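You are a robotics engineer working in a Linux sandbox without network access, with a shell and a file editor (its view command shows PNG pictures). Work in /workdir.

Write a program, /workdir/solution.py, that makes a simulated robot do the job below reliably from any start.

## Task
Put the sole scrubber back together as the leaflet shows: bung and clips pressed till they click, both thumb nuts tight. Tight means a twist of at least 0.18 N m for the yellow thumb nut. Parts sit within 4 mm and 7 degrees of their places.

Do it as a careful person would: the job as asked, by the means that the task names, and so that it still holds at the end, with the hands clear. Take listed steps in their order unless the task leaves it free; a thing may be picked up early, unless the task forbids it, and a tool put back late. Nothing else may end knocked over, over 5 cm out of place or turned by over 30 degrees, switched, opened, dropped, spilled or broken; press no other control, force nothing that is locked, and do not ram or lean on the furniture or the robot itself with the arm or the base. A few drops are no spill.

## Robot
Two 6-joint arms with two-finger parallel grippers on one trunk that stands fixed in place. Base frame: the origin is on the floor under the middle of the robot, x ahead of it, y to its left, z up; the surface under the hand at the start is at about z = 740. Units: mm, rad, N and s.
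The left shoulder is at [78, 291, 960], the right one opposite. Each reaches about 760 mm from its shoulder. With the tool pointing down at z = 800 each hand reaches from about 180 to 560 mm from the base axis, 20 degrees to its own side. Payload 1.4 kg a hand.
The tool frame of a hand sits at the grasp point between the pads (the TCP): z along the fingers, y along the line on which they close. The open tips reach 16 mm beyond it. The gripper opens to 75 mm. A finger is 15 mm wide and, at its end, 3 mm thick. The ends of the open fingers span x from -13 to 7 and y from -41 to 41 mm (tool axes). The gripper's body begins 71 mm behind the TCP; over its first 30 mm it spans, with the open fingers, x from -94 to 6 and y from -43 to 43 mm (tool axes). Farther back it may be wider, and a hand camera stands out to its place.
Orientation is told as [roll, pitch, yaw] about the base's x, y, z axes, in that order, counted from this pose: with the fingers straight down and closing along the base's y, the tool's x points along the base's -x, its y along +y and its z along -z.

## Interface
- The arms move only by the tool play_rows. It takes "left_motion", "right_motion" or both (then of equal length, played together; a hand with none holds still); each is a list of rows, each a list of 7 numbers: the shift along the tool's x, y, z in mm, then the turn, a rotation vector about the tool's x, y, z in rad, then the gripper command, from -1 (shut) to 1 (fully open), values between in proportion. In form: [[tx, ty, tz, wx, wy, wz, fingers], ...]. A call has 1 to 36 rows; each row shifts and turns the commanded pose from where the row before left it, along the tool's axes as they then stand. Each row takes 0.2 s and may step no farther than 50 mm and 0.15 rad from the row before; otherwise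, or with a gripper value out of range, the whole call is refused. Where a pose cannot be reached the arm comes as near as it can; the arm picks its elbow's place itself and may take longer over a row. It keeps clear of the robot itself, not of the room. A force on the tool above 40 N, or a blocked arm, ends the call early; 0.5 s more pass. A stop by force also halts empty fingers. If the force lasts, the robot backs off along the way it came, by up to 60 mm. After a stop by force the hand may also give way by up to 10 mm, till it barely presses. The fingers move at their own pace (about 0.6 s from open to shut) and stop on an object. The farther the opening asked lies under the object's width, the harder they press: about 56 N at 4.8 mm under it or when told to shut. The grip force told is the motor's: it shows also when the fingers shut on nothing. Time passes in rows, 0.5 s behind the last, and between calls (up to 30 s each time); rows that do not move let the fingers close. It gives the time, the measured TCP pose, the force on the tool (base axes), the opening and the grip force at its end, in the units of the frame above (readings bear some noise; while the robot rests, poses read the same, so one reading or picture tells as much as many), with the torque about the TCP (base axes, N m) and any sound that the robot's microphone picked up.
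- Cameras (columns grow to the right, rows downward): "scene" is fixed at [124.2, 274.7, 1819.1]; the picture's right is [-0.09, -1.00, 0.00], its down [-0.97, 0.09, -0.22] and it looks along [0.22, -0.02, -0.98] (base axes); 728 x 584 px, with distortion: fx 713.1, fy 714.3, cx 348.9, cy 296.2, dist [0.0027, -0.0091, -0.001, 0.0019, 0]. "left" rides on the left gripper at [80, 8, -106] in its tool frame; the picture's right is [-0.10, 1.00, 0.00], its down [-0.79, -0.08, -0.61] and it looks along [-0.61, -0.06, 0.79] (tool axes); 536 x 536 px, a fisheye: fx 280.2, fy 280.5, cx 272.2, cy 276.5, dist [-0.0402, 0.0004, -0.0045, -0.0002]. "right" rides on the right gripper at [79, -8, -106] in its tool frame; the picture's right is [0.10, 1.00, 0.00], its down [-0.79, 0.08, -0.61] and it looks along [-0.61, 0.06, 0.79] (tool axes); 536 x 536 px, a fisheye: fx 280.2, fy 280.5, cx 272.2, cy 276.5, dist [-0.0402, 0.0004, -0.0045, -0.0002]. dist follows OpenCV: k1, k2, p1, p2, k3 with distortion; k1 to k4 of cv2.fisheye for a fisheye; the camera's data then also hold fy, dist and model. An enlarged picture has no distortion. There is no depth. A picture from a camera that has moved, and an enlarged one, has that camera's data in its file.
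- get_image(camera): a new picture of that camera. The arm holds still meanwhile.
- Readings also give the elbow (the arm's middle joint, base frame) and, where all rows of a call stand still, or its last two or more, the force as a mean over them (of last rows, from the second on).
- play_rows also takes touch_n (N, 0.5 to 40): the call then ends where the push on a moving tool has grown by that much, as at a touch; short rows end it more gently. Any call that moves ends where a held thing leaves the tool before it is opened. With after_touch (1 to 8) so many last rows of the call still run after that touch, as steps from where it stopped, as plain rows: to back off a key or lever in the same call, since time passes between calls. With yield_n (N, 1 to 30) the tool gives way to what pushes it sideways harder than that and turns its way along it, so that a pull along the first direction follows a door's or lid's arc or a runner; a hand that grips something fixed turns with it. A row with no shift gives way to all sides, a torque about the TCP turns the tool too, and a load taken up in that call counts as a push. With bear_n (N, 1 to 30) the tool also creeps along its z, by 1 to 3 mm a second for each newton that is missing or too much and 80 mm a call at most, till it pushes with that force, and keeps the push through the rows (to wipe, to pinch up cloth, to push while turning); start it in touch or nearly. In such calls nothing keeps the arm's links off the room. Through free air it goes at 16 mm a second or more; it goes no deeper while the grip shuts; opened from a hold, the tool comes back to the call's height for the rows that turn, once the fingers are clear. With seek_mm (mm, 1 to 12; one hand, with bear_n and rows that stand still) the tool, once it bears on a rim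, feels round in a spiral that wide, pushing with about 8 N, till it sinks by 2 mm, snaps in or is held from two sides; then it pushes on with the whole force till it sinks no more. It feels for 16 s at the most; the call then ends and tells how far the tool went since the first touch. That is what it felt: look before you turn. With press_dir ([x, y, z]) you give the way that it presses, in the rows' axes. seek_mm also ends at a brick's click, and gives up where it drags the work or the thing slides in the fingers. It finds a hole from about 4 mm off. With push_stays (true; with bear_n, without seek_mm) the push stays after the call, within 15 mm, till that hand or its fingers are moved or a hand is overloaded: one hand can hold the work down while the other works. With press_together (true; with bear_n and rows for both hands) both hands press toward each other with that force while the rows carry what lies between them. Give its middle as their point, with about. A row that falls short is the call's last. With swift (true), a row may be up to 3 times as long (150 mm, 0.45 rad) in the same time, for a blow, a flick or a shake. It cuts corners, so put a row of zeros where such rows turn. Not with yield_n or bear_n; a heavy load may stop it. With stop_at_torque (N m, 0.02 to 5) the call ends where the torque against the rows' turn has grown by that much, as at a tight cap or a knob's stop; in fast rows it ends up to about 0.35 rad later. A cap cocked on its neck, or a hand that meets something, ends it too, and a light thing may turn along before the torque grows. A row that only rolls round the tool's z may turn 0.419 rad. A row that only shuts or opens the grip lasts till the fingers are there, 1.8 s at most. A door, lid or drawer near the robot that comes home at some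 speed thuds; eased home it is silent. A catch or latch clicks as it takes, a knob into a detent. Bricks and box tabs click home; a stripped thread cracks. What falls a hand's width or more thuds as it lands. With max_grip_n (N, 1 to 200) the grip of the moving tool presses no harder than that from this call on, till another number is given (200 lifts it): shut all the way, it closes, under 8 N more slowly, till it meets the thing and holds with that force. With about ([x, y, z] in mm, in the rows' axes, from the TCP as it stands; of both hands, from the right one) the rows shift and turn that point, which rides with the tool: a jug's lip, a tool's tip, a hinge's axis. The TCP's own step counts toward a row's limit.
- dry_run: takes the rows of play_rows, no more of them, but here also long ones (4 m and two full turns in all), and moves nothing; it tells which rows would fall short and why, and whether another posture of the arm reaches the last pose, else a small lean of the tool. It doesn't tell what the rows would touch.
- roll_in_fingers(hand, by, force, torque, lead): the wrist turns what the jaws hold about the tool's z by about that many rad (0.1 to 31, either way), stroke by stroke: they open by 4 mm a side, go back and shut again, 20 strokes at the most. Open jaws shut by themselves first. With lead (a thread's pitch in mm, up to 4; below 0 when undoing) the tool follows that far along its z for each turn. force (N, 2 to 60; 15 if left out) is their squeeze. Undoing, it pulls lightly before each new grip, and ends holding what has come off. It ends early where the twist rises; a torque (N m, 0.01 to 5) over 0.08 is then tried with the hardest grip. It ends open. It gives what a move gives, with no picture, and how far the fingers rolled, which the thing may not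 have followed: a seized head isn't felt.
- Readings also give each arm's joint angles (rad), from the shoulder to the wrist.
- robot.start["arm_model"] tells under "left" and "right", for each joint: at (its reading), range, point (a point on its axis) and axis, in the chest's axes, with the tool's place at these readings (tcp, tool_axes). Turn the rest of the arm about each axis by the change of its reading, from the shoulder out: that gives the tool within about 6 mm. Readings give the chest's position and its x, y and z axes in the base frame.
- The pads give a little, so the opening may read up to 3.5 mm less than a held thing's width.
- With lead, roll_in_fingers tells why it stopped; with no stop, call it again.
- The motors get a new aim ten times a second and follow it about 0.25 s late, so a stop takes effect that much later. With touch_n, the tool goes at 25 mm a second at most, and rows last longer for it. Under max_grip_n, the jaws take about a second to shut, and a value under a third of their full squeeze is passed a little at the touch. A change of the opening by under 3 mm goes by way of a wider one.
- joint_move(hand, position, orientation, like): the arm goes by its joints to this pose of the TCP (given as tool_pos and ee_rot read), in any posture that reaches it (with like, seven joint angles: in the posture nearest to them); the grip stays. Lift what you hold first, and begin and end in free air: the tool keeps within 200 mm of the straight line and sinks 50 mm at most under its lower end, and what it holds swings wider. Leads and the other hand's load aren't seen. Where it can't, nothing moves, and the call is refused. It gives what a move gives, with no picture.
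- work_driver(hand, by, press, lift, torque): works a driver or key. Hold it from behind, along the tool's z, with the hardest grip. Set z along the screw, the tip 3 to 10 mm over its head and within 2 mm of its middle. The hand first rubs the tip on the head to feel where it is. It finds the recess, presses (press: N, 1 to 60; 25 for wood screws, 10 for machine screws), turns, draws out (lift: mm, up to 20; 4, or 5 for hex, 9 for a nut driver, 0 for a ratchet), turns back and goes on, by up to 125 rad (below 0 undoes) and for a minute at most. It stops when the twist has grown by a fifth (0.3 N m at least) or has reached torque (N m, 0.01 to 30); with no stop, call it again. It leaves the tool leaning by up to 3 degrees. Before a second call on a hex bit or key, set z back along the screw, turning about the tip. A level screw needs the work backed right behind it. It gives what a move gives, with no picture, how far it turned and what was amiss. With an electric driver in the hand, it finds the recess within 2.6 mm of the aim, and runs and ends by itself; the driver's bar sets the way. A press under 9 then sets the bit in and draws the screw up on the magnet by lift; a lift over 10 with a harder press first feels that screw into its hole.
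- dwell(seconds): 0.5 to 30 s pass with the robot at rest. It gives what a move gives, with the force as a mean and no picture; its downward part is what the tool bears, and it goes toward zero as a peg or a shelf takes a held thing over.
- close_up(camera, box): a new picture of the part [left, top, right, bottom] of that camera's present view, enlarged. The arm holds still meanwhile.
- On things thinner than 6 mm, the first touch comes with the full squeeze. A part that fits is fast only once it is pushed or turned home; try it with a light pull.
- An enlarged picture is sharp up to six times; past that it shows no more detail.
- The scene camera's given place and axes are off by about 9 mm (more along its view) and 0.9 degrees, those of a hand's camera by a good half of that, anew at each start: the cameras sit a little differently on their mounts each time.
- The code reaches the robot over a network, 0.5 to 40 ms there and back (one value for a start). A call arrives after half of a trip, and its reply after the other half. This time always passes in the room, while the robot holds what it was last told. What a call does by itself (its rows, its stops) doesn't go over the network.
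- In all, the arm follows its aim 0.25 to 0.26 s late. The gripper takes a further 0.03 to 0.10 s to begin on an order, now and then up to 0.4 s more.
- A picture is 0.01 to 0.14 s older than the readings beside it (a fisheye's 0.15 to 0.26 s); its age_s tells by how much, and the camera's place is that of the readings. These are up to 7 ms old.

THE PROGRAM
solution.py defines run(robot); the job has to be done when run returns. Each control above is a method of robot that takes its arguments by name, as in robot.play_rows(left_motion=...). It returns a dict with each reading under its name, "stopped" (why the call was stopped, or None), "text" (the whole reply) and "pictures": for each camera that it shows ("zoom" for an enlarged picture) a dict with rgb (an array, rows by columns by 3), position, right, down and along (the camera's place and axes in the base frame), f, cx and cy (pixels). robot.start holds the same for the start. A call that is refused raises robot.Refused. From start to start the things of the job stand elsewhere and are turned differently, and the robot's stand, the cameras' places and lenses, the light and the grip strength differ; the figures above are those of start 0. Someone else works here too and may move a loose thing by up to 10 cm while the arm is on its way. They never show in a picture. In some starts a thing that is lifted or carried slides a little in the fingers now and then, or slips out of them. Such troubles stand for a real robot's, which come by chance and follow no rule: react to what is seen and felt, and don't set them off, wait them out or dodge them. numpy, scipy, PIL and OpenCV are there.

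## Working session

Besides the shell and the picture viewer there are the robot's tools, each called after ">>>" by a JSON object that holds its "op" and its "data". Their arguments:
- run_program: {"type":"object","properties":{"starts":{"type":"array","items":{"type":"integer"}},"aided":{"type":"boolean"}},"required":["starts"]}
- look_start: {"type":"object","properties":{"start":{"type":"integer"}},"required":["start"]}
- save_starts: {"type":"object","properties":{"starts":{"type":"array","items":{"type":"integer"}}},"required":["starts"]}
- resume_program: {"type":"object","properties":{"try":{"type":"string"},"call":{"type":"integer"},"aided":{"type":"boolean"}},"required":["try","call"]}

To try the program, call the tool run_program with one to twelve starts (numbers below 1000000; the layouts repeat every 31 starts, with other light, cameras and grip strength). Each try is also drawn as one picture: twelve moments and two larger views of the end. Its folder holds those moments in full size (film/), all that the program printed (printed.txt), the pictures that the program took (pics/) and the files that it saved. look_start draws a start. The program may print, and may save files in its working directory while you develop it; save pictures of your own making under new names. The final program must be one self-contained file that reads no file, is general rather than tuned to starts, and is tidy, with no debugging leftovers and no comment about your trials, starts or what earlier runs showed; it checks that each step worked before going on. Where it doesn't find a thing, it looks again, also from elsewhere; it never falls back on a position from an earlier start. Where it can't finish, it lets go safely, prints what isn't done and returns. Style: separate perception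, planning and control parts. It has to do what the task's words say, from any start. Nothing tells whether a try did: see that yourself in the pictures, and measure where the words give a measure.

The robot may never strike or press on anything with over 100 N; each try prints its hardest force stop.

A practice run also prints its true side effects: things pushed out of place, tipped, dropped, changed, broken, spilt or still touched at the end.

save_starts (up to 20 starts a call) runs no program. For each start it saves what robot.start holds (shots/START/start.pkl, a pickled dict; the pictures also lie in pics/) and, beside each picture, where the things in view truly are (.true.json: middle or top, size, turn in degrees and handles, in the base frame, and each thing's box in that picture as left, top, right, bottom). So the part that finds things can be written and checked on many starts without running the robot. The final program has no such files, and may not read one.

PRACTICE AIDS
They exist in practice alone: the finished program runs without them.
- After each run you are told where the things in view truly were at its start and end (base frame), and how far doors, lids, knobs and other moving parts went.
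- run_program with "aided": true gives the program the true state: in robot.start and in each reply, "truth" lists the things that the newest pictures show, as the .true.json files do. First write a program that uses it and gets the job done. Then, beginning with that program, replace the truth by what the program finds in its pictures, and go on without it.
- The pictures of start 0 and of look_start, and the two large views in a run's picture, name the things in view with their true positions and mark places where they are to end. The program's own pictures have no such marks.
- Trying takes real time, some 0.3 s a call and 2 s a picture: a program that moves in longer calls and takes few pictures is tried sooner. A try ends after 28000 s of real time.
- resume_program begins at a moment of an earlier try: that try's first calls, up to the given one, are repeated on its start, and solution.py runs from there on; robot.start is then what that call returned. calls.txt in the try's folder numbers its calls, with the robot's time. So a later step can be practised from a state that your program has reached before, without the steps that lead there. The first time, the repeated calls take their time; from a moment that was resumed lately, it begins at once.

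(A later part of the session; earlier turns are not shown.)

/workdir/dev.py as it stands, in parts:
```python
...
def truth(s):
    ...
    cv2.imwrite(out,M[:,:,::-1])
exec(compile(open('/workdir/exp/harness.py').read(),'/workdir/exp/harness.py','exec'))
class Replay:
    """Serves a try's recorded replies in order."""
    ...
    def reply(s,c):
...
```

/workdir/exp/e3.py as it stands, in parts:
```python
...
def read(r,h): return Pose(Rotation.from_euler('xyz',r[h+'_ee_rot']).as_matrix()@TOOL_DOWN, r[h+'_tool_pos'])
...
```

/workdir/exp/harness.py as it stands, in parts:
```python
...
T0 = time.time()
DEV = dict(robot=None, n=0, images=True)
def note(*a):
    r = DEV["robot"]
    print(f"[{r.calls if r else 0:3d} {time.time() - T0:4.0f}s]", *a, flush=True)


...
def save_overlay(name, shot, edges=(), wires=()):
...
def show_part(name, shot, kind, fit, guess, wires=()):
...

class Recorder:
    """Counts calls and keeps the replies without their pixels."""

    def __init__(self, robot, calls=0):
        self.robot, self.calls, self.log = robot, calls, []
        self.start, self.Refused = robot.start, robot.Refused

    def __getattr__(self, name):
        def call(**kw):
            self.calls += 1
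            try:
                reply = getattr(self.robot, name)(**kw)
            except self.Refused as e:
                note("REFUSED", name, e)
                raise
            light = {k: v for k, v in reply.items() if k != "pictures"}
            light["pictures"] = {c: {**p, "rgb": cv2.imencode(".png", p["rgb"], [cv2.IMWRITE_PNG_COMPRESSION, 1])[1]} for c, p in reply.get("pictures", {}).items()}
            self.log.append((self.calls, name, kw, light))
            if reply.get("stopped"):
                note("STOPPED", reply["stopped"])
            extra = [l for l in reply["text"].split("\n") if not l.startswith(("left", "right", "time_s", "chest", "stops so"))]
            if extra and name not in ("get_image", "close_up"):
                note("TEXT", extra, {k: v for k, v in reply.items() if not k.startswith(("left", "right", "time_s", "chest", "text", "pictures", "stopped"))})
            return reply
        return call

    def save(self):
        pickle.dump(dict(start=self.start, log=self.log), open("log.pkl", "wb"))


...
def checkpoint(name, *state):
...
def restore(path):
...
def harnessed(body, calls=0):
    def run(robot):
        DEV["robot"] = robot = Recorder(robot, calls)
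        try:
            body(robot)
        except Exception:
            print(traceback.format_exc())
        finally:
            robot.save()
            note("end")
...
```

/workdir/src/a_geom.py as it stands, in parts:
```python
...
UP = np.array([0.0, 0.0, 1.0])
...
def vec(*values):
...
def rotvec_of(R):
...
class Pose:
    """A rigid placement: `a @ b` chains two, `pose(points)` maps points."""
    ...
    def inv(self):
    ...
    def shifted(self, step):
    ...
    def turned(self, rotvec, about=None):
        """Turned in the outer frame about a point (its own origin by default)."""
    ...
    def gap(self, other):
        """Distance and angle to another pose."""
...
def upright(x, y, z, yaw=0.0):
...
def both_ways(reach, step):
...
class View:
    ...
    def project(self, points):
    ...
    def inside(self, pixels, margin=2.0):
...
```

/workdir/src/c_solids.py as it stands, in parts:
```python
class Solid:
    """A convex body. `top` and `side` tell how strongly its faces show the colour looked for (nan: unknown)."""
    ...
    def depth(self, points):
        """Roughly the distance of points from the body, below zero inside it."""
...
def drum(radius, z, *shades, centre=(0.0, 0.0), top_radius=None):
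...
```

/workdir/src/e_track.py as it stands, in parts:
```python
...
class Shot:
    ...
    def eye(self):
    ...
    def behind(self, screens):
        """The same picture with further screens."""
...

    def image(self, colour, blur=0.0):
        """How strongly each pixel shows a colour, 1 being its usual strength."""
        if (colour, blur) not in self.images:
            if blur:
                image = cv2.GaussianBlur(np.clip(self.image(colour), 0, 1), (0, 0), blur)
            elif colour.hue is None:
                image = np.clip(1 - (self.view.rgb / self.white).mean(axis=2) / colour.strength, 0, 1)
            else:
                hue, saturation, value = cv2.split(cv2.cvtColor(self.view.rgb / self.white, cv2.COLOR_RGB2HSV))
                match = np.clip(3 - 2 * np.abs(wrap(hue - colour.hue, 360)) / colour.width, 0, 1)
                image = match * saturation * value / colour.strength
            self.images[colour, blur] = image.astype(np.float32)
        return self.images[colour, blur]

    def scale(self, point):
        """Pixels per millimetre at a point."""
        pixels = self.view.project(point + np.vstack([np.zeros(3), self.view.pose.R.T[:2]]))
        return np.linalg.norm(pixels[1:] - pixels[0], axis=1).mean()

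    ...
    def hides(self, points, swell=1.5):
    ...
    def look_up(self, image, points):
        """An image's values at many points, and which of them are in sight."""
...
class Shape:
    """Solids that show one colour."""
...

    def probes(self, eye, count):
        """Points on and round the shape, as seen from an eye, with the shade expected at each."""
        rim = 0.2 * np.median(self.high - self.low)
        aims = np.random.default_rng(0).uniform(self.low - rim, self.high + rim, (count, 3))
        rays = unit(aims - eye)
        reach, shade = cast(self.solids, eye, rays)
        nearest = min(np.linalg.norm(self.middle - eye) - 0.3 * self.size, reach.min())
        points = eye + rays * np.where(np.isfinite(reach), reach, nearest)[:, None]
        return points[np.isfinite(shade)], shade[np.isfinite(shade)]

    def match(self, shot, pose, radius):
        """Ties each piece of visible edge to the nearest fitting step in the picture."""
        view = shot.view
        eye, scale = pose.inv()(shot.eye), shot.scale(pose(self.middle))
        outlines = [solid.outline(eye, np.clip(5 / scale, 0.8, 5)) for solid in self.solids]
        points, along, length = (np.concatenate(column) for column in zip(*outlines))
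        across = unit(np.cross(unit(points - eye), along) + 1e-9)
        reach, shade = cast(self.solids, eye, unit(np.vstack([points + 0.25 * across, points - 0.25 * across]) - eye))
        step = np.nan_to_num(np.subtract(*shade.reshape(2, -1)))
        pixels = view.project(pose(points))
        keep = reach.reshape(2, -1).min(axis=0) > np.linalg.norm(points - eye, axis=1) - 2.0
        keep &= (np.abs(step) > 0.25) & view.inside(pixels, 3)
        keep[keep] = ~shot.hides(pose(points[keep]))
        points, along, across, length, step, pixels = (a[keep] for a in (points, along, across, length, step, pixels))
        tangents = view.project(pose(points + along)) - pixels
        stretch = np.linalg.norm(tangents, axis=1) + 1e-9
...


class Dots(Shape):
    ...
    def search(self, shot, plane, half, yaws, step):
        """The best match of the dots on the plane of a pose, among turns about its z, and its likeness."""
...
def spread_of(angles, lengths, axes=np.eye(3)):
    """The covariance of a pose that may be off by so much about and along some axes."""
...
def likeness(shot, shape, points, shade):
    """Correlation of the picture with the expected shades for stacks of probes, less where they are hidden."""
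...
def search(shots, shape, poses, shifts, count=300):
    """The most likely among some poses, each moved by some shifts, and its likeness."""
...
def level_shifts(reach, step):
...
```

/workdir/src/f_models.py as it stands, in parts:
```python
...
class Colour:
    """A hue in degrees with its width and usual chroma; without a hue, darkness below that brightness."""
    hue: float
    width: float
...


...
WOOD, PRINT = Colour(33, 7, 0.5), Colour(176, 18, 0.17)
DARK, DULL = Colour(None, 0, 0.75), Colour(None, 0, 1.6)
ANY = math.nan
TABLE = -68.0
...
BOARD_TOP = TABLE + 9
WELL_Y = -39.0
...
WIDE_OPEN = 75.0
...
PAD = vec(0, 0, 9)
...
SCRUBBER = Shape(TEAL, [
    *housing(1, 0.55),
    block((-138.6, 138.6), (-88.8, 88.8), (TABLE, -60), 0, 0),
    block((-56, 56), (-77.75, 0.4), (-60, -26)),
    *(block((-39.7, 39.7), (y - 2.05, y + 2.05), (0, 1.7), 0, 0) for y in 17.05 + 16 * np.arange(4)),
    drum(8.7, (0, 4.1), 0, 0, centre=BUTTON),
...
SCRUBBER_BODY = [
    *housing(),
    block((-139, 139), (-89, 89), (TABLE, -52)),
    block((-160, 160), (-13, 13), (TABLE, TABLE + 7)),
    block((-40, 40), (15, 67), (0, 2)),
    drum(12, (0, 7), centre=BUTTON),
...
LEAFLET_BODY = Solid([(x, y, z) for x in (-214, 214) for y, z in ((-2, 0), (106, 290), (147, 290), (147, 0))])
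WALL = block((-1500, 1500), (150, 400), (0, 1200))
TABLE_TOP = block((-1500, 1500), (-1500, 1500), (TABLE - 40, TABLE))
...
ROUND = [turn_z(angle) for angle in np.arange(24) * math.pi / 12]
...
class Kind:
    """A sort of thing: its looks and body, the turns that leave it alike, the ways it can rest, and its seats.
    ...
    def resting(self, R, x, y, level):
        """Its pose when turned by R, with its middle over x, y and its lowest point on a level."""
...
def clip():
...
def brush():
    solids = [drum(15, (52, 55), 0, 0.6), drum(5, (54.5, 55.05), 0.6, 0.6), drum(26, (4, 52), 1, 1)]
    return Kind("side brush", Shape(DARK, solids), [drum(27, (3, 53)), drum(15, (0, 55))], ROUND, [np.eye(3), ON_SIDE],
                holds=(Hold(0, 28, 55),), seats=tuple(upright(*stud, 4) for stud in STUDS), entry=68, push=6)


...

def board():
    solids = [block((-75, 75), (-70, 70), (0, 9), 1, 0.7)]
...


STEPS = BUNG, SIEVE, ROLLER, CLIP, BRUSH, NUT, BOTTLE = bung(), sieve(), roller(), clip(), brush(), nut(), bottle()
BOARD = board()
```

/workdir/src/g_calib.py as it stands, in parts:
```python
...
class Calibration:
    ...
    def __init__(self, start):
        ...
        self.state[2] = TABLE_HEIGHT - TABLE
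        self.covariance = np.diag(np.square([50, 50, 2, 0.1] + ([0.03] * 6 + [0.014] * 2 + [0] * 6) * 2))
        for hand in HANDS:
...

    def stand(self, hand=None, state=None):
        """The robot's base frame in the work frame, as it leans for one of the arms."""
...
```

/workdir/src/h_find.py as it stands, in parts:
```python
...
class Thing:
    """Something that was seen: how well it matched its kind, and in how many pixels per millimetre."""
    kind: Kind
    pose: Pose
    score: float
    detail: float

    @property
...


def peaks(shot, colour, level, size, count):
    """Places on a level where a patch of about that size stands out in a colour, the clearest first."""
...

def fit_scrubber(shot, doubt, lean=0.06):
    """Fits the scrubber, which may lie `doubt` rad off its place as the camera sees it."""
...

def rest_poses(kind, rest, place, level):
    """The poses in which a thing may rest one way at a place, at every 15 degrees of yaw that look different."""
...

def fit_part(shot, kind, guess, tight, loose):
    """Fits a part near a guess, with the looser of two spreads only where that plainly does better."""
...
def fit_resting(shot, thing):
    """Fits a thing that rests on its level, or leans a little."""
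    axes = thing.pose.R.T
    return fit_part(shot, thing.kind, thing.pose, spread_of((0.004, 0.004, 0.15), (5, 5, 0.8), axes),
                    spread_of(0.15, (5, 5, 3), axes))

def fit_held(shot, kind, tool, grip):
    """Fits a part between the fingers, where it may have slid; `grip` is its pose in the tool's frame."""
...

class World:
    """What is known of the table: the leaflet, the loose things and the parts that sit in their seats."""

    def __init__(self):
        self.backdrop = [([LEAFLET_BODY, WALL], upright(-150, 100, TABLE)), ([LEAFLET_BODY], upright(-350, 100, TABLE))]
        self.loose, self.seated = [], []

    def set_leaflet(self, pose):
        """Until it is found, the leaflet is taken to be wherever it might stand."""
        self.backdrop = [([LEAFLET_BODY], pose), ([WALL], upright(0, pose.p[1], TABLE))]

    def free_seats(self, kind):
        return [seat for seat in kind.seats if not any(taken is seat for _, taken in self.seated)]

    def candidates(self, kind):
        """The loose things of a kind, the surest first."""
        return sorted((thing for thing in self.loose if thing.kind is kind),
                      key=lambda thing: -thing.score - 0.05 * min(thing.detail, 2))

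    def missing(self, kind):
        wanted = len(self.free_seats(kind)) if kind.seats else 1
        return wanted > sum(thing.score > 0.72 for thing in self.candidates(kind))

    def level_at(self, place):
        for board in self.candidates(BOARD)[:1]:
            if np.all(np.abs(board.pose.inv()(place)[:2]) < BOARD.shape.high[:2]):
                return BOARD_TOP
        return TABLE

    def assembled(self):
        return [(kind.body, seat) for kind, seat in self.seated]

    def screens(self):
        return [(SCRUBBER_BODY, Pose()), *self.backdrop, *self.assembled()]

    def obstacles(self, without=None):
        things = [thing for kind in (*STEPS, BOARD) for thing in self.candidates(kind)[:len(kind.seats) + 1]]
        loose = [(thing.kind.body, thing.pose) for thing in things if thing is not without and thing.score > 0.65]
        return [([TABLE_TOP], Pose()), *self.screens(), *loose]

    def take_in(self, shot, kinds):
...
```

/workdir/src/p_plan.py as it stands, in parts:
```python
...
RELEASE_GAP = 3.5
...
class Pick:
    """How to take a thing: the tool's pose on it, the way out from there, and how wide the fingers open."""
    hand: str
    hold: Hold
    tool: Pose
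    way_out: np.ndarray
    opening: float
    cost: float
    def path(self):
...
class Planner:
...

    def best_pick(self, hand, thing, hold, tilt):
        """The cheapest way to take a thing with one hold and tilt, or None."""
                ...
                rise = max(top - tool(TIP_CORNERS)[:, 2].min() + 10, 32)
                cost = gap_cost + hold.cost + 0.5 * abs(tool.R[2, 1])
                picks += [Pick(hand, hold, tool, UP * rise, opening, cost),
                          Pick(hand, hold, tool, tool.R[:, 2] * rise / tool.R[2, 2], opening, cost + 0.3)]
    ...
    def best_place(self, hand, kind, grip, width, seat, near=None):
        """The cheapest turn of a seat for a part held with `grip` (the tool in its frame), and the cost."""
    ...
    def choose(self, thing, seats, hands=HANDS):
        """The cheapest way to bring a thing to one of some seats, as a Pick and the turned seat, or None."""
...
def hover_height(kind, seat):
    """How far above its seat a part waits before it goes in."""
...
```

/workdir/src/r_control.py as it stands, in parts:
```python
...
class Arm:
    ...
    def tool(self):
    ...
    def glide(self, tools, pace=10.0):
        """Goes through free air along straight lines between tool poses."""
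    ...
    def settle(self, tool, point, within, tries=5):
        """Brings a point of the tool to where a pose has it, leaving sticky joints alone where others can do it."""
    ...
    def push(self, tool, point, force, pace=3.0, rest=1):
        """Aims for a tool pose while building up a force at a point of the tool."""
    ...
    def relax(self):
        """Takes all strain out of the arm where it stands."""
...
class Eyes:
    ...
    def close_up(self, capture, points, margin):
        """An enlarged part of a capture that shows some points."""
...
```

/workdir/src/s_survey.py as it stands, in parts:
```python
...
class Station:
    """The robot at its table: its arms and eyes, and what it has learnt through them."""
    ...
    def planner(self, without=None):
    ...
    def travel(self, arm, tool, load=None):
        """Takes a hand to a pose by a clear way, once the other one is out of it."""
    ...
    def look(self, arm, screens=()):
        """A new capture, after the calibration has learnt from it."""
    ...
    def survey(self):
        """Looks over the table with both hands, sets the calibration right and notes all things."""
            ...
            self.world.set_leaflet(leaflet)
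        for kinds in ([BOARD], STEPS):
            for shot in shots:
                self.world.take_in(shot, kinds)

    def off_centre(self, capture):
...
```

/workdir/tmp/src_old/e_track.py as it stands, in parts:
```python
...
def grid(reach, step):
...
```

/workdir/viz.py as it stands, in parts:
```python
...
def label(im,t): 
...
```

View /workdir/tmp/a.png

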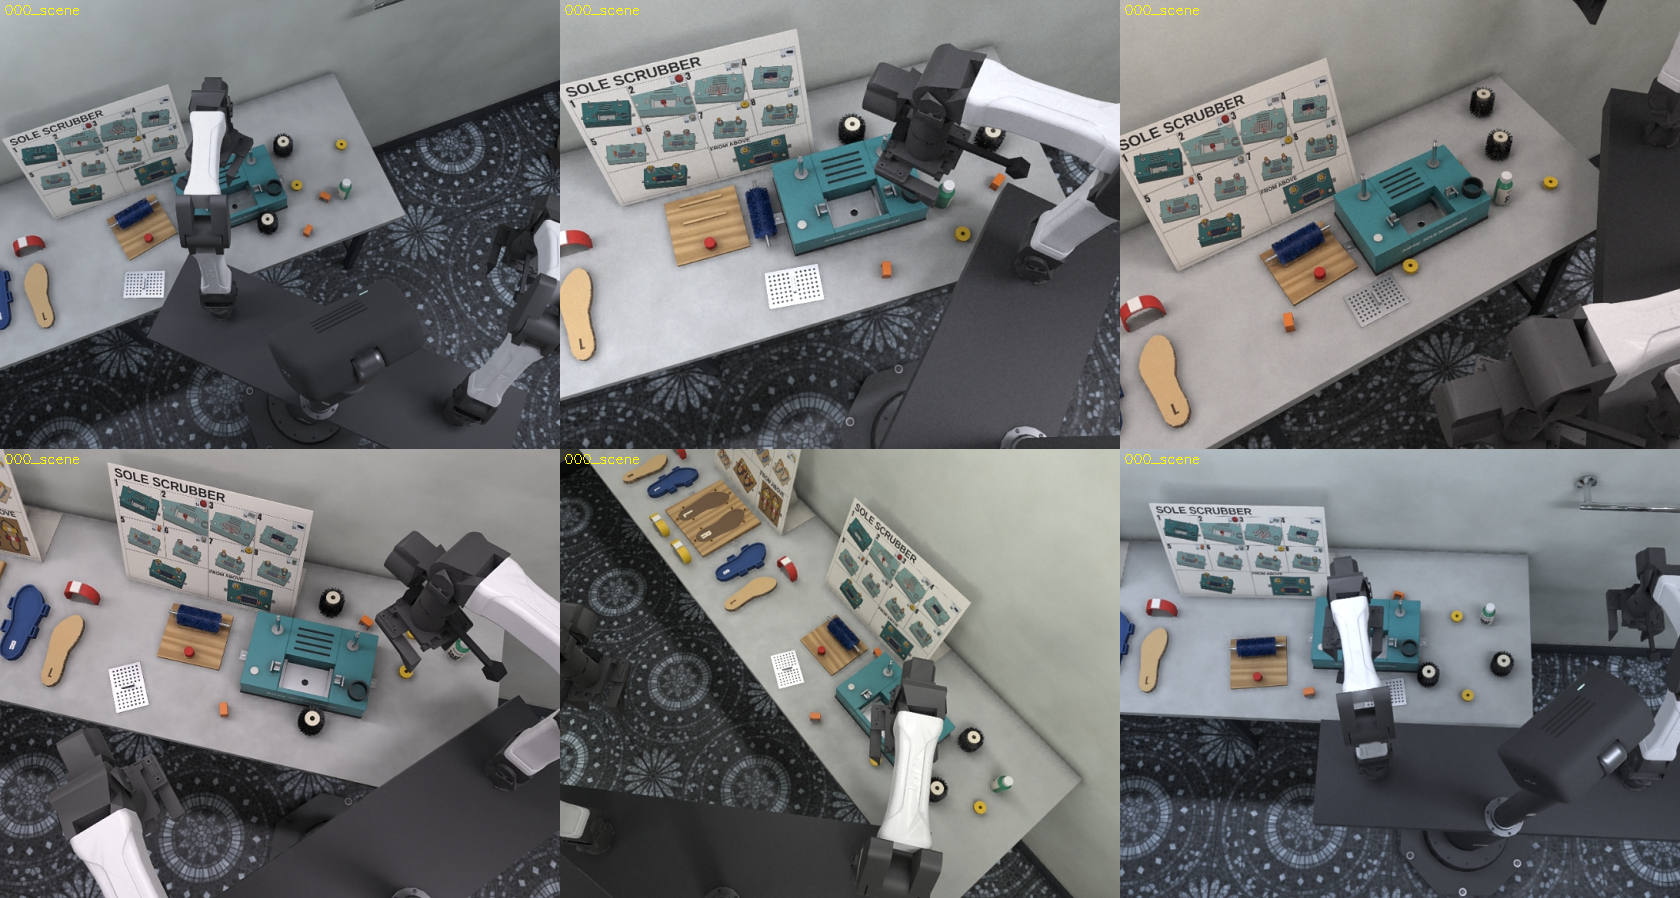

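```bash
cd /workdir; python3 - <<'E'
p='src/e_track.py'; s=open(p).read()
a=s.index('    def image(self, colour, blur=0.0):'); b=s.index('    def scale(self, point):')
s=s[:a]+'''    def image(self, colour, blur=0.0):
        """How strongly each pixel shows a colour, 1 being its usual strength."""
        if "tones" not in self.images:
            hue, saturation, value = cv2.split(cv2.cvtColor(self.view.rgb / self.white, cv2.COLOR_RGB2HSV))
            self.images["tones"] = hue, saturation * value, (self.view.rgb / self.white).mean(axis=2)
        if (colour, blur) not in self.images:
            hue, chroma, brightness = self.images["tones"]
            if blur:
                image = cv2.GaussianBlur(np.clip(self.image(colour), 0, 1), (0, 0), blur)
            elif colour.hue is None:
                image = np.clip(1 - (brightness + colour.width * chroma) / colour.strength, 0, 1)
            else:
                apart = np.abs(hue - colour.hue)
                image = np.clip(3 - 2 * np.minimum(apart, 360 - apart) / colour.width, 0, 1) * chroma / colour.strength
            self.images[colour, blur] = image.astype(np.float32)
        return self.images[colour, blur]

'''+s[b:]
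s=s.replace('''    def probes(self, eye, count):
        """Points on and round''','''    def stain(self, shot):
        """An image in which the shape makes a bright patch."""
        return shot.image(self.colour, 1)

    def probes(self, eye, count):
        """Points on and round''')
s=s.replace('''    def match(self, shot, pose, radius):
        """Ties each visible dot''','''    def stain(self, shot):
        specks = cv2.morphologyEx(shot.image(self.colour), cv2.MORPH_TOPHAT, np.ones((6, 6), np.uint8))
        return np.clip(specks / 0.04 - 1, 0, 2) * (shot.image(self.colour, 3) < 0.6)

    def match(self, shot, pose, radius):
        """Ties each visible dot''')
open(p,'w').write(s)

p='src/f_models.py'; s=open(p).read()
s=s.replace('''"""A hue in degrees with its width and usual chroma; without a hue, darkness below that brightness."""''','''"""A hue in degrees with its width and usual chroma.

    Without a hue it is darkness below the brightness `strength`, with chroma counting `width` times as brightness.
    """''')
s=s.replace("DARK, DULL = Colour(None, 0, 0.75), Colour(None, 0, 1.6)","DARK, BLACK, DULL = Colour(None, 0, 0.75), Colour(None, 1.5, 0.75), Colour(None, 0, 1.6)")
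s=s.replace('Kind("side brush", Shape(DARK, solids)','Kind("side brush", Shape(BLACK, solids)')
a=s.index('def board():'); b=s.index('STEPS = BUNG')
s=s[:a]+s[b:]; s=s.replace("BOARD = board()\n","")
open(p,'w').write(s)

p='src/h_find.py'; s=open(p).read()
a=s.index('def peaks('); b=s.index('def fit_scrubber(')
s=s[:a]+'''class Plan:
    """A level patch of ground as a grid of points, onto which the images of several shots are laid."""

    def __init__(self, shots, x, y, level, step):
        self.shots, self.step = shots, step
        columns, rows = np.arange(*x, step), np.arange(*y, step)
        self.points = grid(columns, rows, [level]).reshape(len(columns), len(rows), 3)

    def blend(self, image_of):
        """The mean of the shots' images, the near and steep ones counting most, and where any shows the ground."""
        total, weight = np.zeros(self.points.shape[:2], np.float32), np.zeros(self.points.shape[:2], np.float32)
        for shot in self.shots:
            values, seen = shot.look_up(image_of(shot), self.points)
            worth = seen * view_worth(shot, self.points)
            total, weight = total + worth * values, weight + worth
        return total / (weight + 1e-6), weight > 0.01

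    def peaks(self, shape, size, count):
        """Places where a shape's stain stands out in a patch of about that size, the clearest first."""
        values, seen = self.blend(shape.stain)
        inner, outer, cover = (cv2.GaussianBlur(np.float32(image), (0, 0), share * size / self.step)
                               for image, share in ((values, 0.3), (values, 0.8), (seen, 0.8)))
        standout = (inner - outer / np.maximum(cover, 0.3)) * seen
        tops = np.nonzero((standout == ndimage.maximum_filter(standout, round(size / self.step))) & (standout > 0.06))
        return self.points[tops][np.argsort(-standout[tops])[:count]]


def view_worth(shot, points):
    """How well a shot would show things at some points: the nearer and the steeper, the better."""
    offset = shot.eye - points
    distance = np.linalg.norm(offset, axis=-1)
    return np.minimum(shot.view.focal[0] / distance, 1.5) ** 2 * (offset[..., 2] / distance) ** 2


def find_scrubber(shot):
    """A first guess of the scrubber's pose, with its studs away from the origin, and its likeness."""
    best = Pose(), -1.0
    for x, y, _ in Plan([shot], (100, 1000), (-900, 900), -15, 20).peaks(SCRUBBER, 220, 2):
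        poses = [upright(x, y, 0, math.atan2(y, x) - math.pi / 2 + yaw) for yaw in both_ways(1.4, 0.14)]
        pose, _ = search([shot], SCRUBBER, poses, level_shifts(72, 12), 400)
        found = search([shot], SCRUBBER, [pose.turned(UP * yaw) for yaw in both_ways(0.1, 0.05)], level_shifts(12, 4), 900)
        best = max(best, found, key=lambda pair: pair[1])
    return best


'''+s[b:]
a=s.index('def rest_poses('); b=s.index('def fit_part(')
s=s[:a]+'''def find_board(plan):
    """The draining board as a solid: the wooden patch nearest to the scrubber, or None."""
    wooden = plan.blend(lambda shot: shot.image(WOOD, 1))[0] > 0.45
    labels, count = ndimage.label(ndimage.binary_opening(wooden, iterations=2))
    patches = [plan.points[labels == label] for label in range(1, count + 1)]
    patches = [patch for patch in patches if len(patch) * plan.step ** 2 > 5000]
    if not patches:
        return None
    patch = min(patches, key=lambda patch: np.linalg.norm(patch.mean(axis=0)))
    middle, size, angle = cv2.minAreaRect(np.float32(patch[:, :2]))
    outline = cv2.boxPoints((middle, (size[0] + plan.step, size[1] + plan.step), angle))
    return Solid([(x, y, z) for x, y in outline for z in (TABLE, BOARD_TOP)])


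def match_rest(shot, kind, rest, place, level, reach):
    """The likeliest pose for a thing that rests one way within reach of a place, and its likeness."""
    if isinstance(kind.shape, Dots):
        plane = upright(*place[:2], level)
        pose, _ = kind.shape.search(shot, plane, 0.6 * kind.shape.size + reach, np.arange(0, math.pi, 0.07), 1.5)
        pose, score = kind.shape.search(shot, pose, 0.6 * kind.shape.size, both_ways(0.05, 0.02), 1.0)
        return pose, min(score / 0.8, 1)
    on_end = abs(rest[2, 2]) > 0.5
    yaws = ROUND if not on_end else ROUND[:1] if kind.alike is ROUND else ROUND[:12]
    step = max(kind.shape.size / 16, reach / 5)
    poses = [kind.resting(yaw @ rest, *place[:2], level) for yaw in yaws]
    pose, _ = search([shot], kind.shape, poses, level_shifts(reach, step), 200)
    poses = [pose.turned(UP * yaw, pose(kind.middle)) for yaw in (both_ways(0.17, 0.085) if len(yaws) > 1 else [0])]
    return search([shot], kind.shape, poses, level_shifts(step, step / 3), 600)


def identify(shots, kind, place, level, reach):
    """The likeliest way for a thing of a kind to rest within reach of a place, going by some shots, the best first."""
    best = None
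    for rest in kind.rests:
        found = [match_rest(shot, kind, rest, place, level, reach) for shot in shots]
        score = np.average([score for _, score in found], weights=[view_worth(shot, place) for shot in shots])
        if best is None or score > best.score + (0.04 if best.pose.lean < 0.1 else 0):
            best = Thing(kind, found[0][0], score)
        if best.score > 0.84 or best.score < 0.3:
            break
    return best


def best_shots(shots, place, size, count):
    """The shots that show most of a thing of some size at a place, and show it best."""
    around = place + grid(*[(-size / 2, size / 2)] * 2, (0, size / 2))
    worth = [shot.look_up(shot.view.rgb, around)[1].mean() ** 3 * view_worth(shot, place) for shot in shots]
    return [shots[index] for index in np.argsort(worth)[::-1][:count] if worth[index] > 0.1 * max(worth)]


'''+s[b:]
s=s.replace('''    """Something that was seen: how well it matched its kind, and in how many pixels per millimetre."""
    kind: Kind
    pose: Pose
    score: float
    detail: float
''','''    """Something that was seen, and how well it matched its kind."""
    kind: Kind
    pose: Pose
    score: float
''')
a=s.index('class World:')
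s=s[:a]+'''class World:
    """What is known of the table: the leaflet, the board, the loose things and the parts that sit in their seats."""

    def __init__(self):
        self.backdrop = [([LEAFLET_BODY, WALL], upright(-150, 100, TABLE)), ([LEAFLET_BODY], upright(-350, 100, TABLE))]
        self.extent = (-520, 520), (-290, 290)
        self.board, self.loose, self.seated = None, [], []

    def set_leaflet(self, pose):
        """Until it is found, the leaflet is taken to be wherever it might stand."""
        self.backdrop = [([LEAFLET_BODY], pose), ([WALL], upright(0, pose.p[1], TABLE))]
        self.extent = self.extent[0], (pose.p[1] - 365, pose.p[1] + 150)

    def free_seats(self, kind):
        return [seat for seat in kind.seats if not any(taken is seat for _, taken in self.seated)]

    def candidates(self, kind):
        """The loose things of a kind, the surest first."""
        return sorted((thing for thing in self.loose if thing.kind is kind), key=lambda thing: -thing.score)

    def level_at(self, place):
        return BOARD_TOP if self.board and self.board.depth(vec(*place[:2], TABLE + 4)) < 0 else TABLE

    def assembled(self):
        return [(kind.body, seat) for kind, seat in self.seated]

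    def screens(self):
        return [(SCRUBBER_BODY, Pose()), *self.backdrop, *self.assembled()]

    def bodies(self, without=None):
        things = [thing for kind in STEPS for thing in self.candidates(kind)[:len(self.free_seats(kind))]]
        return [(thing.kind.body, thing.pose) for thing in things if thing is not without]

    def obstacles(self, without=None):
        return [([TABLE_TOP] + [self.board] * bool(self.board), Pose()), *self.screens(), *self.bodies(without)]

    def plan(self, shots, level):
        return Plan(shots, *self.extent, level, 4.0)

    def take_in(self, shots, kind):
        """Notes the things of a kind that some shots show, in place of those that were known there."""
        size = np.median(kind.shape.high - kind.shape.low)
        level = TABLE + (60 if kind is BOTTLE else kind.resting(np.eye(3), 0, 0, 0)(kind.middle)[2] + 3)
        seen = []
        for place in self.plan(shots, level).peaks(kind.shape, size, len(kind.seats) + 2):
            clearest = best_shots(shots, place, size, 2)
            if clearest:
                seen.append(identify(clearest, kind, place, self.level_at(place), 0.3 * kind.shape.size + 5))
        self.loose = [thing for thing in self.loose
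                      if thing.kind is not kind or not any(in_plain_sight(shot, thing) for shot in shots)]
        for thing in seen:
            self.note(thing)

    def note(self, new):
        """Keeps a thing, unless something that matches better stands in its place."""
        twins = [old for old in self.candidates(new.kind)
                 if np.linalg.norm((old.middle - new.middle)[:2]) < 0.5 * new.kind.shape.size + 5]
        if new.score > 0.62 and all(new.score > old.score - 0.03 for old in twins):
            self.loose = [thing for thing in self.loose if thing not in twins] + [new]


def in_plain_sight(shot, thing):
    corners = thing.pose(thing.kind.corners[thing.kind.corners[:, 2] > thing.kind.middle[2]])
    seen = shot.view.inside(shot.view.project(corners), 25) & ~shot.hides(corners, 6.0)
    return seen.all() and view_worth(shot, thing.middle) > 0.4
'''
open(p,'w').write(s)

p='src/s_survey.py'; s=open(p).read()
s=s.replace('''        for kinds in ([BOARD], STEPS):
            for shot in shots:
                self.world.take_in(shot, kinds)
''','''        shots = [shot.behind(self.world.screens()) for shot in shots]
        self.world.board = find_board(self.world.plan(shots, BOARD_TOP))
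        for kind in STEPS:
            self.world.take_in(shots, kind)
        show_world(self, shots)  #DEV
''')
open(p,'w').write(s)
p='src/g_calib.py'; s=open(p).read()
s=s.replace("[50, 50, 2, 0.1]","[50, 50, 4, 0.1]")
open(p,'w').write(s)
p='exp/harness.py'; s=open(p).read()
s=s.replace("(*STEPS, BOARD)","STEPS")
s=s.replace('''    print(f"[{r.calls if r else 0:3d} {time.time() - T0:4.0f}s]", *a, flush=True)''','''    with open("notes.txt", "a") as f:
        print(f"[{r.calls if r else 0:3d} {time.time() - T0:4.0f}s]", *a, file=f)''')
s=s.replace('''class Recorder:''','''def show_world(st, shots):
    S = st.calibration.stand().inv()
    for k in STEPS:
        note(k.name, *[f"{t.middle[:2].round()} yaw {math.degrees(t.pose.yaw):.0f} lean {math.degrees(t.pose.lean):.0f} s {t.score:.2f};" for t in st.world.candidates(k)])
    save_overlay("world", shots[0], wires=st.world.bodies() + ([([st.world.board], Pose())] if st.world.board else []) + st.world.backdrop[:1])


class Recorder:''')
s=s.replace("            print(traceback.format_exc())","            note(traceback.format_exc())\n            print(traceback.format_exc()[-600:])")
open(p,'w').write(s)
E
cat > t22.py <<'E'
from dev import *
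NAMES={'red drain bung':BUNG,'steel sieve':SIEVE,'blue roller brush':ROLLER,'orange axle clip':CLIP,'black side brush':BRUSH,'yellow thumb nut':NUT,'green soap bottle':BOTTLE}
def check(st,n):
    S=st.calibration.stand(); line=''
    for k in STEPS:
        C=st.world.candidates(k); T=[S(vec(*t['centre'])) for t in truth(n) if NAMES.get(t['name']) is k]; line+=f' {k.name.split()[-1][:3]}:'
        for i,c in enumerate(C):
            d=min([np.linalg.norm((c.middle-t)[:2]) for t in T]+[999]); line+=f"{'' if i<len(k.seats) else '('}{c.score:.2f}/{d:.0f}{'L' if c.pose.lean>.3 else ''}{'' if i<len(k.seats) else ')'} "
        if len(C)<len(k.seats): line+='MISSING'
    return line
if __name__=='__main__':
  for run in sys.argv[1:]:
    n=int(run.split('start')[1]); os.makedirs(f'/workdir/tmp/re/{run}',exist_ok=True); os.chdir(f'/workdir/tmp/re/{run}'); os.system('rm -rf dbg notes.txt')
    t=time.time(); st=Station(Replay(run)); st.survey(); print(n,check(st,n),'board',bool(st.world.board),'leaf',len(st.world.backdrop[0][0])==1,round(time.time()-t),flush=True)
E
python3 t22.py 009_start29 009_start17 009_start13; tail -12 tmp/re/009_start17/notes.txt | cut -c1-200; python3 mont.py tmp/a.png 3 600 tmp/re/009*/dbg/*world.jpg
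```

```text
29  bun:0.93/4 (0.73/248)  sie:0.79/3  bru:0.88/3  cli:0.89/2 0.89/3  bru:0.80/7 0.77/1  nut:0.93/3 0.90/1  bot:0.78/1  board True leaf True 14
17  bun:0.92/4  sie:0.76/3  bru:0.93/5  cli:0.89/4 0.88/3  bru:0.82/6 0.80/10  nut:0.92/2 0.90/2  bot:0.87/4  board True leaf True 14
13  bun:0.93/12 (0.71/311)  sie:0.81/6  bru:0.90/13  cli:0.90/8 0.73/14  bru:0.83/6 0.73/5  nut:0.92/11 0.92/6  bot:0.88/11  board True leaf True 13
[ 25   19s]   base left share 0.62 amount 85 True [-0.17  0.39  0.24] [ 0.87  0.91 -3.31] chi 1.7
[ 25   19s]   base right share 0.00 amount 0 False [0. 0. 0.] [0. 0. 0.] 
[ 25   19s]   base left share 0.00 amount 0 False [0. 0. 0.] [0. 0. 0.] 
[ 26   19s] overview 0.99 267 [ 0.01 -0.01 -0.01 24.61 10.25 14.12]
[ 26   23s] leaflet [-267.7   110.99  -68.  ] 0 0.69
[ 26   28s] drain bung [-235.  -42.] yaw 0 lean 0 s 0.92;
[ 26   28s] sieve [-165. -137.] yaw 0 lean 0 s 0.76;
[ 26   28s] roller brush [-244.   46.] yaw 0 lean 0 s 0.93;
[ 26   28s] axle clip [156.  62.] yaw 25 lean 0 s 0.89; [-333.  -99.] yaw 160 lean 0 s 0.88;
[ 26   28s] side brush [276.  46.] yaw 0 lean 0 s 0.82; [327. 177.] yaw 0 lean 0 s 0.80;
[ 26   28s] thumb nut [313. -91.] yaw 0 lean 0 s 0.92; [ -70. -111.] yaw 0 lean 0 s 0.90;
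[ 26   28s] soap bottle [192. -64.] yaw 0 lean 0 s 0.87;
```

View /workdir/tmp/a.png

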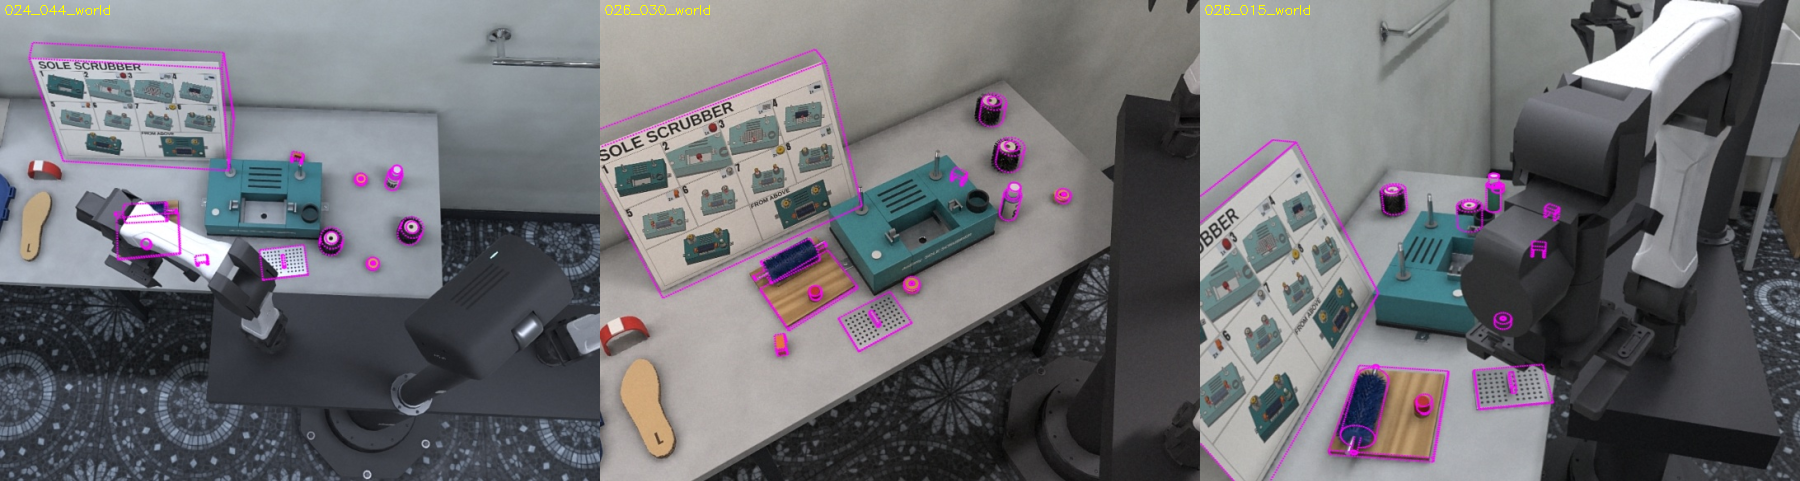

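```bash
cd /workdir; python3 - <<'E'
p='src/p_plan.py'; s=open(p).read()
s=s.replace('''    hold: Hold
    tool: Pose
    way_out''','''    hold: Hold
    tilt: float
    tool: Pose
    way_out''')
s=s.replace("def best_pick(self, hand, thing, hold, tilt):","def best_pick(self, hand, thing, hold, tilt, near=None):")
s=s.replace('''cost = gap_cost + hold.cost + 0.5 * abs(tool.R[2, 1])
''','''cost = gap_cost + hold.cost + 0.5 * abs(tool.R[2, 1]) + (3 * near.gap(tool)[1] if near else 0)
''')
s=s.replace("Pick(hand, hold, tool,","Pick(hand, hold, tilt, tool,")
open(p,'w').write(s)
p='src/h_find.py'; s=open(p).read()
s=s.replace('''spread_of((0.004, 0.004, 0.15), (5, 5, 0.8), axes),
                    spread_of(0.15, (5, 5, 3), axes))''','''spread_of((0.004, 0.004, 0.15), (5, 5, 1.5), axes),
                    spread_of(0.15, 6, axes))''')
open(p,'w').write(s)
E
cat > src/t_handle.py <<'E'


# =============================================================================
# Control: taking and setting parts
# =============================================================================


@dataclass
class Held:
    """A part between the fingers, with its pose in the tool's frame."""
    kind: Kind
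    hold: Hold
    grip: Pose

    def tool_for(self, pose, height=0.0):
        return pose.shifted(UP * height) @ self.grip.inv()


class Handler(Station):
    """Takes parts from the table and sets them into their seats."""

    def study(self, arm, thing):
        """Looks closely at a loose thing; gives it as it lies now, or None if it is gone."""
        world, kind = self.world, thing.kind
        screens = world.screens() + world.bodies(thing)
        capture = self.look(arm)
        shot = self.calibration.shot(capture).behind(screens)
        seen = identify([shot], kind, thing.middle, world.level_at(thing.middle), 14)
        note("study", kind.name, round(seen.score, 2), seen.middle - thing.middle)  #DEV
        world.loose.remove(thing)
        if seen.score > 0.6:
            zoom = self.calibration.shot(self.eyes.close_up(capture, seen.pose(kind.corners), 14)).behind(screens)
            fit = fit_resting(zoom, seen)
            show_part("rest", zoom, kind, fit, seen.pose)  #DEV
            if fit.share > 0.4:
                world.loose.append(Thing(kind, fit.pose, max(seen.score, 0.9)))
                return world.loose[-1]
        world.take_in([self.calibration.shot(capture).behind(world.screens())], kind)
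        return None

    def take(self, thing, pick):
        """Picks a thing up; gives it as Held, or None if it wasn't where it was expected or wasn't caught."""
        arm, kind = self.arms[pick.hand], thing.kind
        arm.asked = pick.opening
        self.travel(arm, pick.path()[-1])
        seen = self.study(arm, thing)
        if seen is None or seen.pose.gap(thing.pose)[0] > 20:
            return None
        planned, pick = pick, self.planner(seen).best_pick(pick.hand, seen, pick.hold, pick.tilt, pick.tool)
        if pick is None or pick.tool.gap(planned.tool)[1] > 0.5:
            return None
        on, above, top = pick.path()
        arm.asked = pick.opening
        arm.glide([top, above])
        arm.settle(above, PAD, 1.2, tries=2)
        arm.glide([on], 5)
        arm.settle(on, PAD, 1.2, tries=2)
        grip = arm.tool.inv() @ seen.pose
        note("at part", on.inv()(arm.tool.p), np.degrees(on.gap(arm.tool)[1]).round(2))  #DEV
        arm.grip(0)
        note("gripped", arm.opening, "of", pick.hold.width, on.inv()(arm.tool.p), arm.reply[arm.hand + "_grasp_force"])  #DEV
        caught = -5 < arm.opening - pick.hold.width < 3
        if not caught:
            arm.grip(pick.opening)
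        arm.relax()
        arm.glide([above, top])
        if not caught:
            return None
        self.world.loose.remove(seen)
        return Held(kind, pick.hold, grip.shifted((0, -grip(kind.middle)[1], 0)))

    def inspect(self, arm, held):
        """Looks at the scrubber and at the held part, and tells whether that part is still there."""
        capture = self.look(arm, [(held.kind.body, arm.tool @ held.grip)])
        zoom = self.calibration.shot(self.eyes.close_up(capture, (arm.tool @ held.grip)(held.kind.corners), 22))
        fit = fit_held(zoom.behind(self.world.screens()), held.kind, arm.tool, held.grip)
        show_part("held", zoom.behind(self.world.screens()), held.kind, fit, arm.tool @ held.grip, [(SCRUBBER_BODY + [drum(7.4, (-53, -52), centre=(0, WELL_Y))], Pose())])  #DEV
        if fit.share > 0.35:
            held.grip = arm.tool.inv() @ fit.pose
        return fit.share > 0.35

    def bring(self, arm, held, seat):
        """Carries a part over its seat; gives the seat as it is best turned for the grip."""
        kind = held.kind
        turned, _ = self.planner().best_place(arm.hand, kind, held.grip.inv(), held.hold.width, seat)
        self.travel(arm, held.tool_for(turned, hover_height(kind, seat)), held.grip(kind.skin))
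        return turned

    def height_over(self, arm, held, seat):
        return arm.tool(held.grip.p)[2] - seat.p[2]

    def let_go(self, arm, held, rise):
        arm.relax()
        arm.grip(min(held.hold.width + 2 * RELEASE_GAP, WIDE_OPEN))
        arm.glide([arm.tool.shifted(UP * rise)])
E
cat > exp/m2.py <<'E'


def state(st, arm, held, turned, tag):
    part = arm.tool @ held.grip
    note(tag, "off", part.p - turned.p, "rot", np.degrees(rotvec_of(part.R @ turned.R.T)), "F", arm.reply[arm.hand + "_force"], "open", arm.opening, "short", np.degrees(arm.aim - arm.joints))


def one(st, kind, forces):
    for attempt in range(3):
        thing = st.world.candidates(kind)[0]
        pick, seat, turned = st.planner(thing).choose(thing, st.world.free_seats(kind))
        note("PLAN", kind.name, pick.hand, round(math.degrees(pick.tilt)), pick.opening, round(pick.cost, 2))
        held = st.take(thing, pick)
        if held:
            break
    arm = st.arms[pick.hand]
    turned = st.bring(arm, held, seat)
    st.inspect(arm, held)
    arm.glide([held.tool_for(turned, kind.entry + 5)], 8)
    st.inspect(arm, held)
    checkpoint("hover", st, held, seat, turned, arm.hand)
    arm.settle(held.tool_for(turned, kind.entry + 2), held.grip.p, 0.5)
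    state(st, arm, held, turned, "settled")
    for h in [*np.arange(kind.entry - 5, 2, -12), 0]:
        arm.push(held.tool_for(turned, h), held.grip.p, -2 * UP)
        state(st, arm, held, turned, f"h{h}")
        if st.height_over(arm, held, turned) > h + 8:
            break
    for f in forces:
        arm.push(held.tool_for(turned), held.grip.p, -f * UP)
        state(st, arm, held, turned, f"f{f}")
    arm.relax()
    state(st, arm, held, turned, "relaxed")
    st.inspect(arm, held)
    st.let_go(arm, held, hover_height(kind, seat))
    st.world.seated.append((kind, seat))
    capture = st.look(arm)
    zoom = st.calibration.shot(st.eyes.close_up(capture, seat(kind.corners), 22)).behind([(SCRUBBER_BODY, Pose())])
    show_part("done", zoom, kind, fit_resting(zoom, Thing(kind, turned, 1)), turned)
    checkpoint("done", st)


def body(robot):
    st, = restore("/workdir/tmp/re/009_start29/ck/026_survey.pkl")
    one(st, BUNG, (5, 10, 15, 20, 25))
    one(st, SIEVE, (5,))
    one(st, ROLLER, (5,))


run = harnessed(body, 26)
E
cat > mkck.py <<'E'
from dev import *
for run in sys.argv[1:]:
    os.makedirs(f'/workdir/tmp/re/{run}',exist_ok=True); os.chdir(f'/workdir/tmp/re/{run}'); os.system('rm -rf dbg notes.txt')
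    st=Handler(Replay(run)); st.survey(); checkpoint('survey',st); st,=restore(glob.glob('ck/*survey.pkl')[0])
    for k in STEPS:
        t=st.world.candidates(k)[0]; r=st.planner(t).choose(t,st.world.free_seats(k)); print(k.name,r and (r[0].hand,round(math.degrees(r[0].tilt)),r[0].cost))
E
python3 mkck.py 009_start29; python3 build.py exp/m2.py
```

```text
drain bung ('left', 15, np.float64(0.005656279745817846))
sieve ('left', 15, np.float64(0.09666595035380435))
roller brush ('left', 15, np.float64(0.09520566349564627))
axle clip ('left', 15, np.float64(0.037740189920565416))
side brush ('right', 30, np.float64(0.002488923839230602))
thumb nut ('right', 45, np.float64(0.045098292853991764))
soap bottle ('right', 15, np.float64(0.003601947233518473))
```

>>> {"op": "resume_program", "data": {"try": "009_start29", "call": 26}}

```text
start 29: the program ran to its end; ended at 141 s after 75 calls; force stops 0; side effects: none; picture: runs/010_start29/film.png
truly, at the start (base frame, mm): steel sieve middle [257.0, 320.0, 748.0], turned -162.0 degrees; blue roller brush middle [450.0, 426.0, 771.0], turned 97.0 degrees; green soap bottle middle [386.0, -205.0, 782.0], turned 16.0 degrees; black side brush middle [422.0, -116.0, 767.0], turned -153.0 degrees; black side brush middle [610.0, -147.0, 767.0], turned -41.0 degrees; red drain bung middle [372.0, 398.0, 760.0], turned -83.0 degrees; orange axle clip middle [246.0, -193.0, 753.0], turned 67.0 degrees; yellow thumb nut middle [294.0, 187.0, 748.0], turned -57.0 degrees; orange axle clip middle [259.0, -39.0, 753.0], turned 98.0 degrees; yellow thumb nut middle [390.0, -288.0, 748.0], turned -130.0 degrees
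truly, at the end (base frame, mm): steel sieve middle [380.0, 89.0, 790.0], turned -90.0 degrees; blue roller brush middle [450.0, 426.0, 772.0], turned 97.0 degrees; green soap bottle middle [386.0, -205.0, 782.0], turned 16.0 degrees; black side brush middle [422.0, -116.0, 767.0], turned -153.0 degrees; black side brush middle [610.0, -147.0, 767.0], turned -41.0 degrees; orange axle clip middle [246.0, -193.0, 753.0], turned 67.0 degrees; yellow thumb nut middle [294.0, 187.0, 748.0], turned -57.0 degrees; orange axle clip middle [259.0, -39.0, 753.0], turned 98.0 degrees; yellow thumb nut middle [390.0, -288.0, 748.0], turned -130.0 degrees; wooden draining board middle [420.0, 404.0, 748.0], turned -83.0 degrees; leaflet middle [619.0, 360.0, 883.0], turned -90.0 degrees; red instep strap middle [475.0, 655.0, 772.0], turned 0.0 degrees; left cork footbed middle [335.0, 662.0, 747.0], turned 0.0 degrees; right sandal sole middle [380.0, 775.0, 748.0], turned 0.0 degrees
Traceback (most recent call last):
  File "solution.py", line 1930, in run
    body(robot)
    ~~~~^^^^^^^
  File "solution.py", line 1984, in body
    one(st, ROLLER, (5,))
    ~~~^^^^^^^^^^^^^^^^^^
  File "solution.py", line 1954, in one
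    turned = st.bring(arm, held, seat)
  File "solution.py", line 1791, in bring
    kind = held.kind
           ^^^^^^^^^
AttributeError: 'NoneType' object has no attribute 'kind'
```

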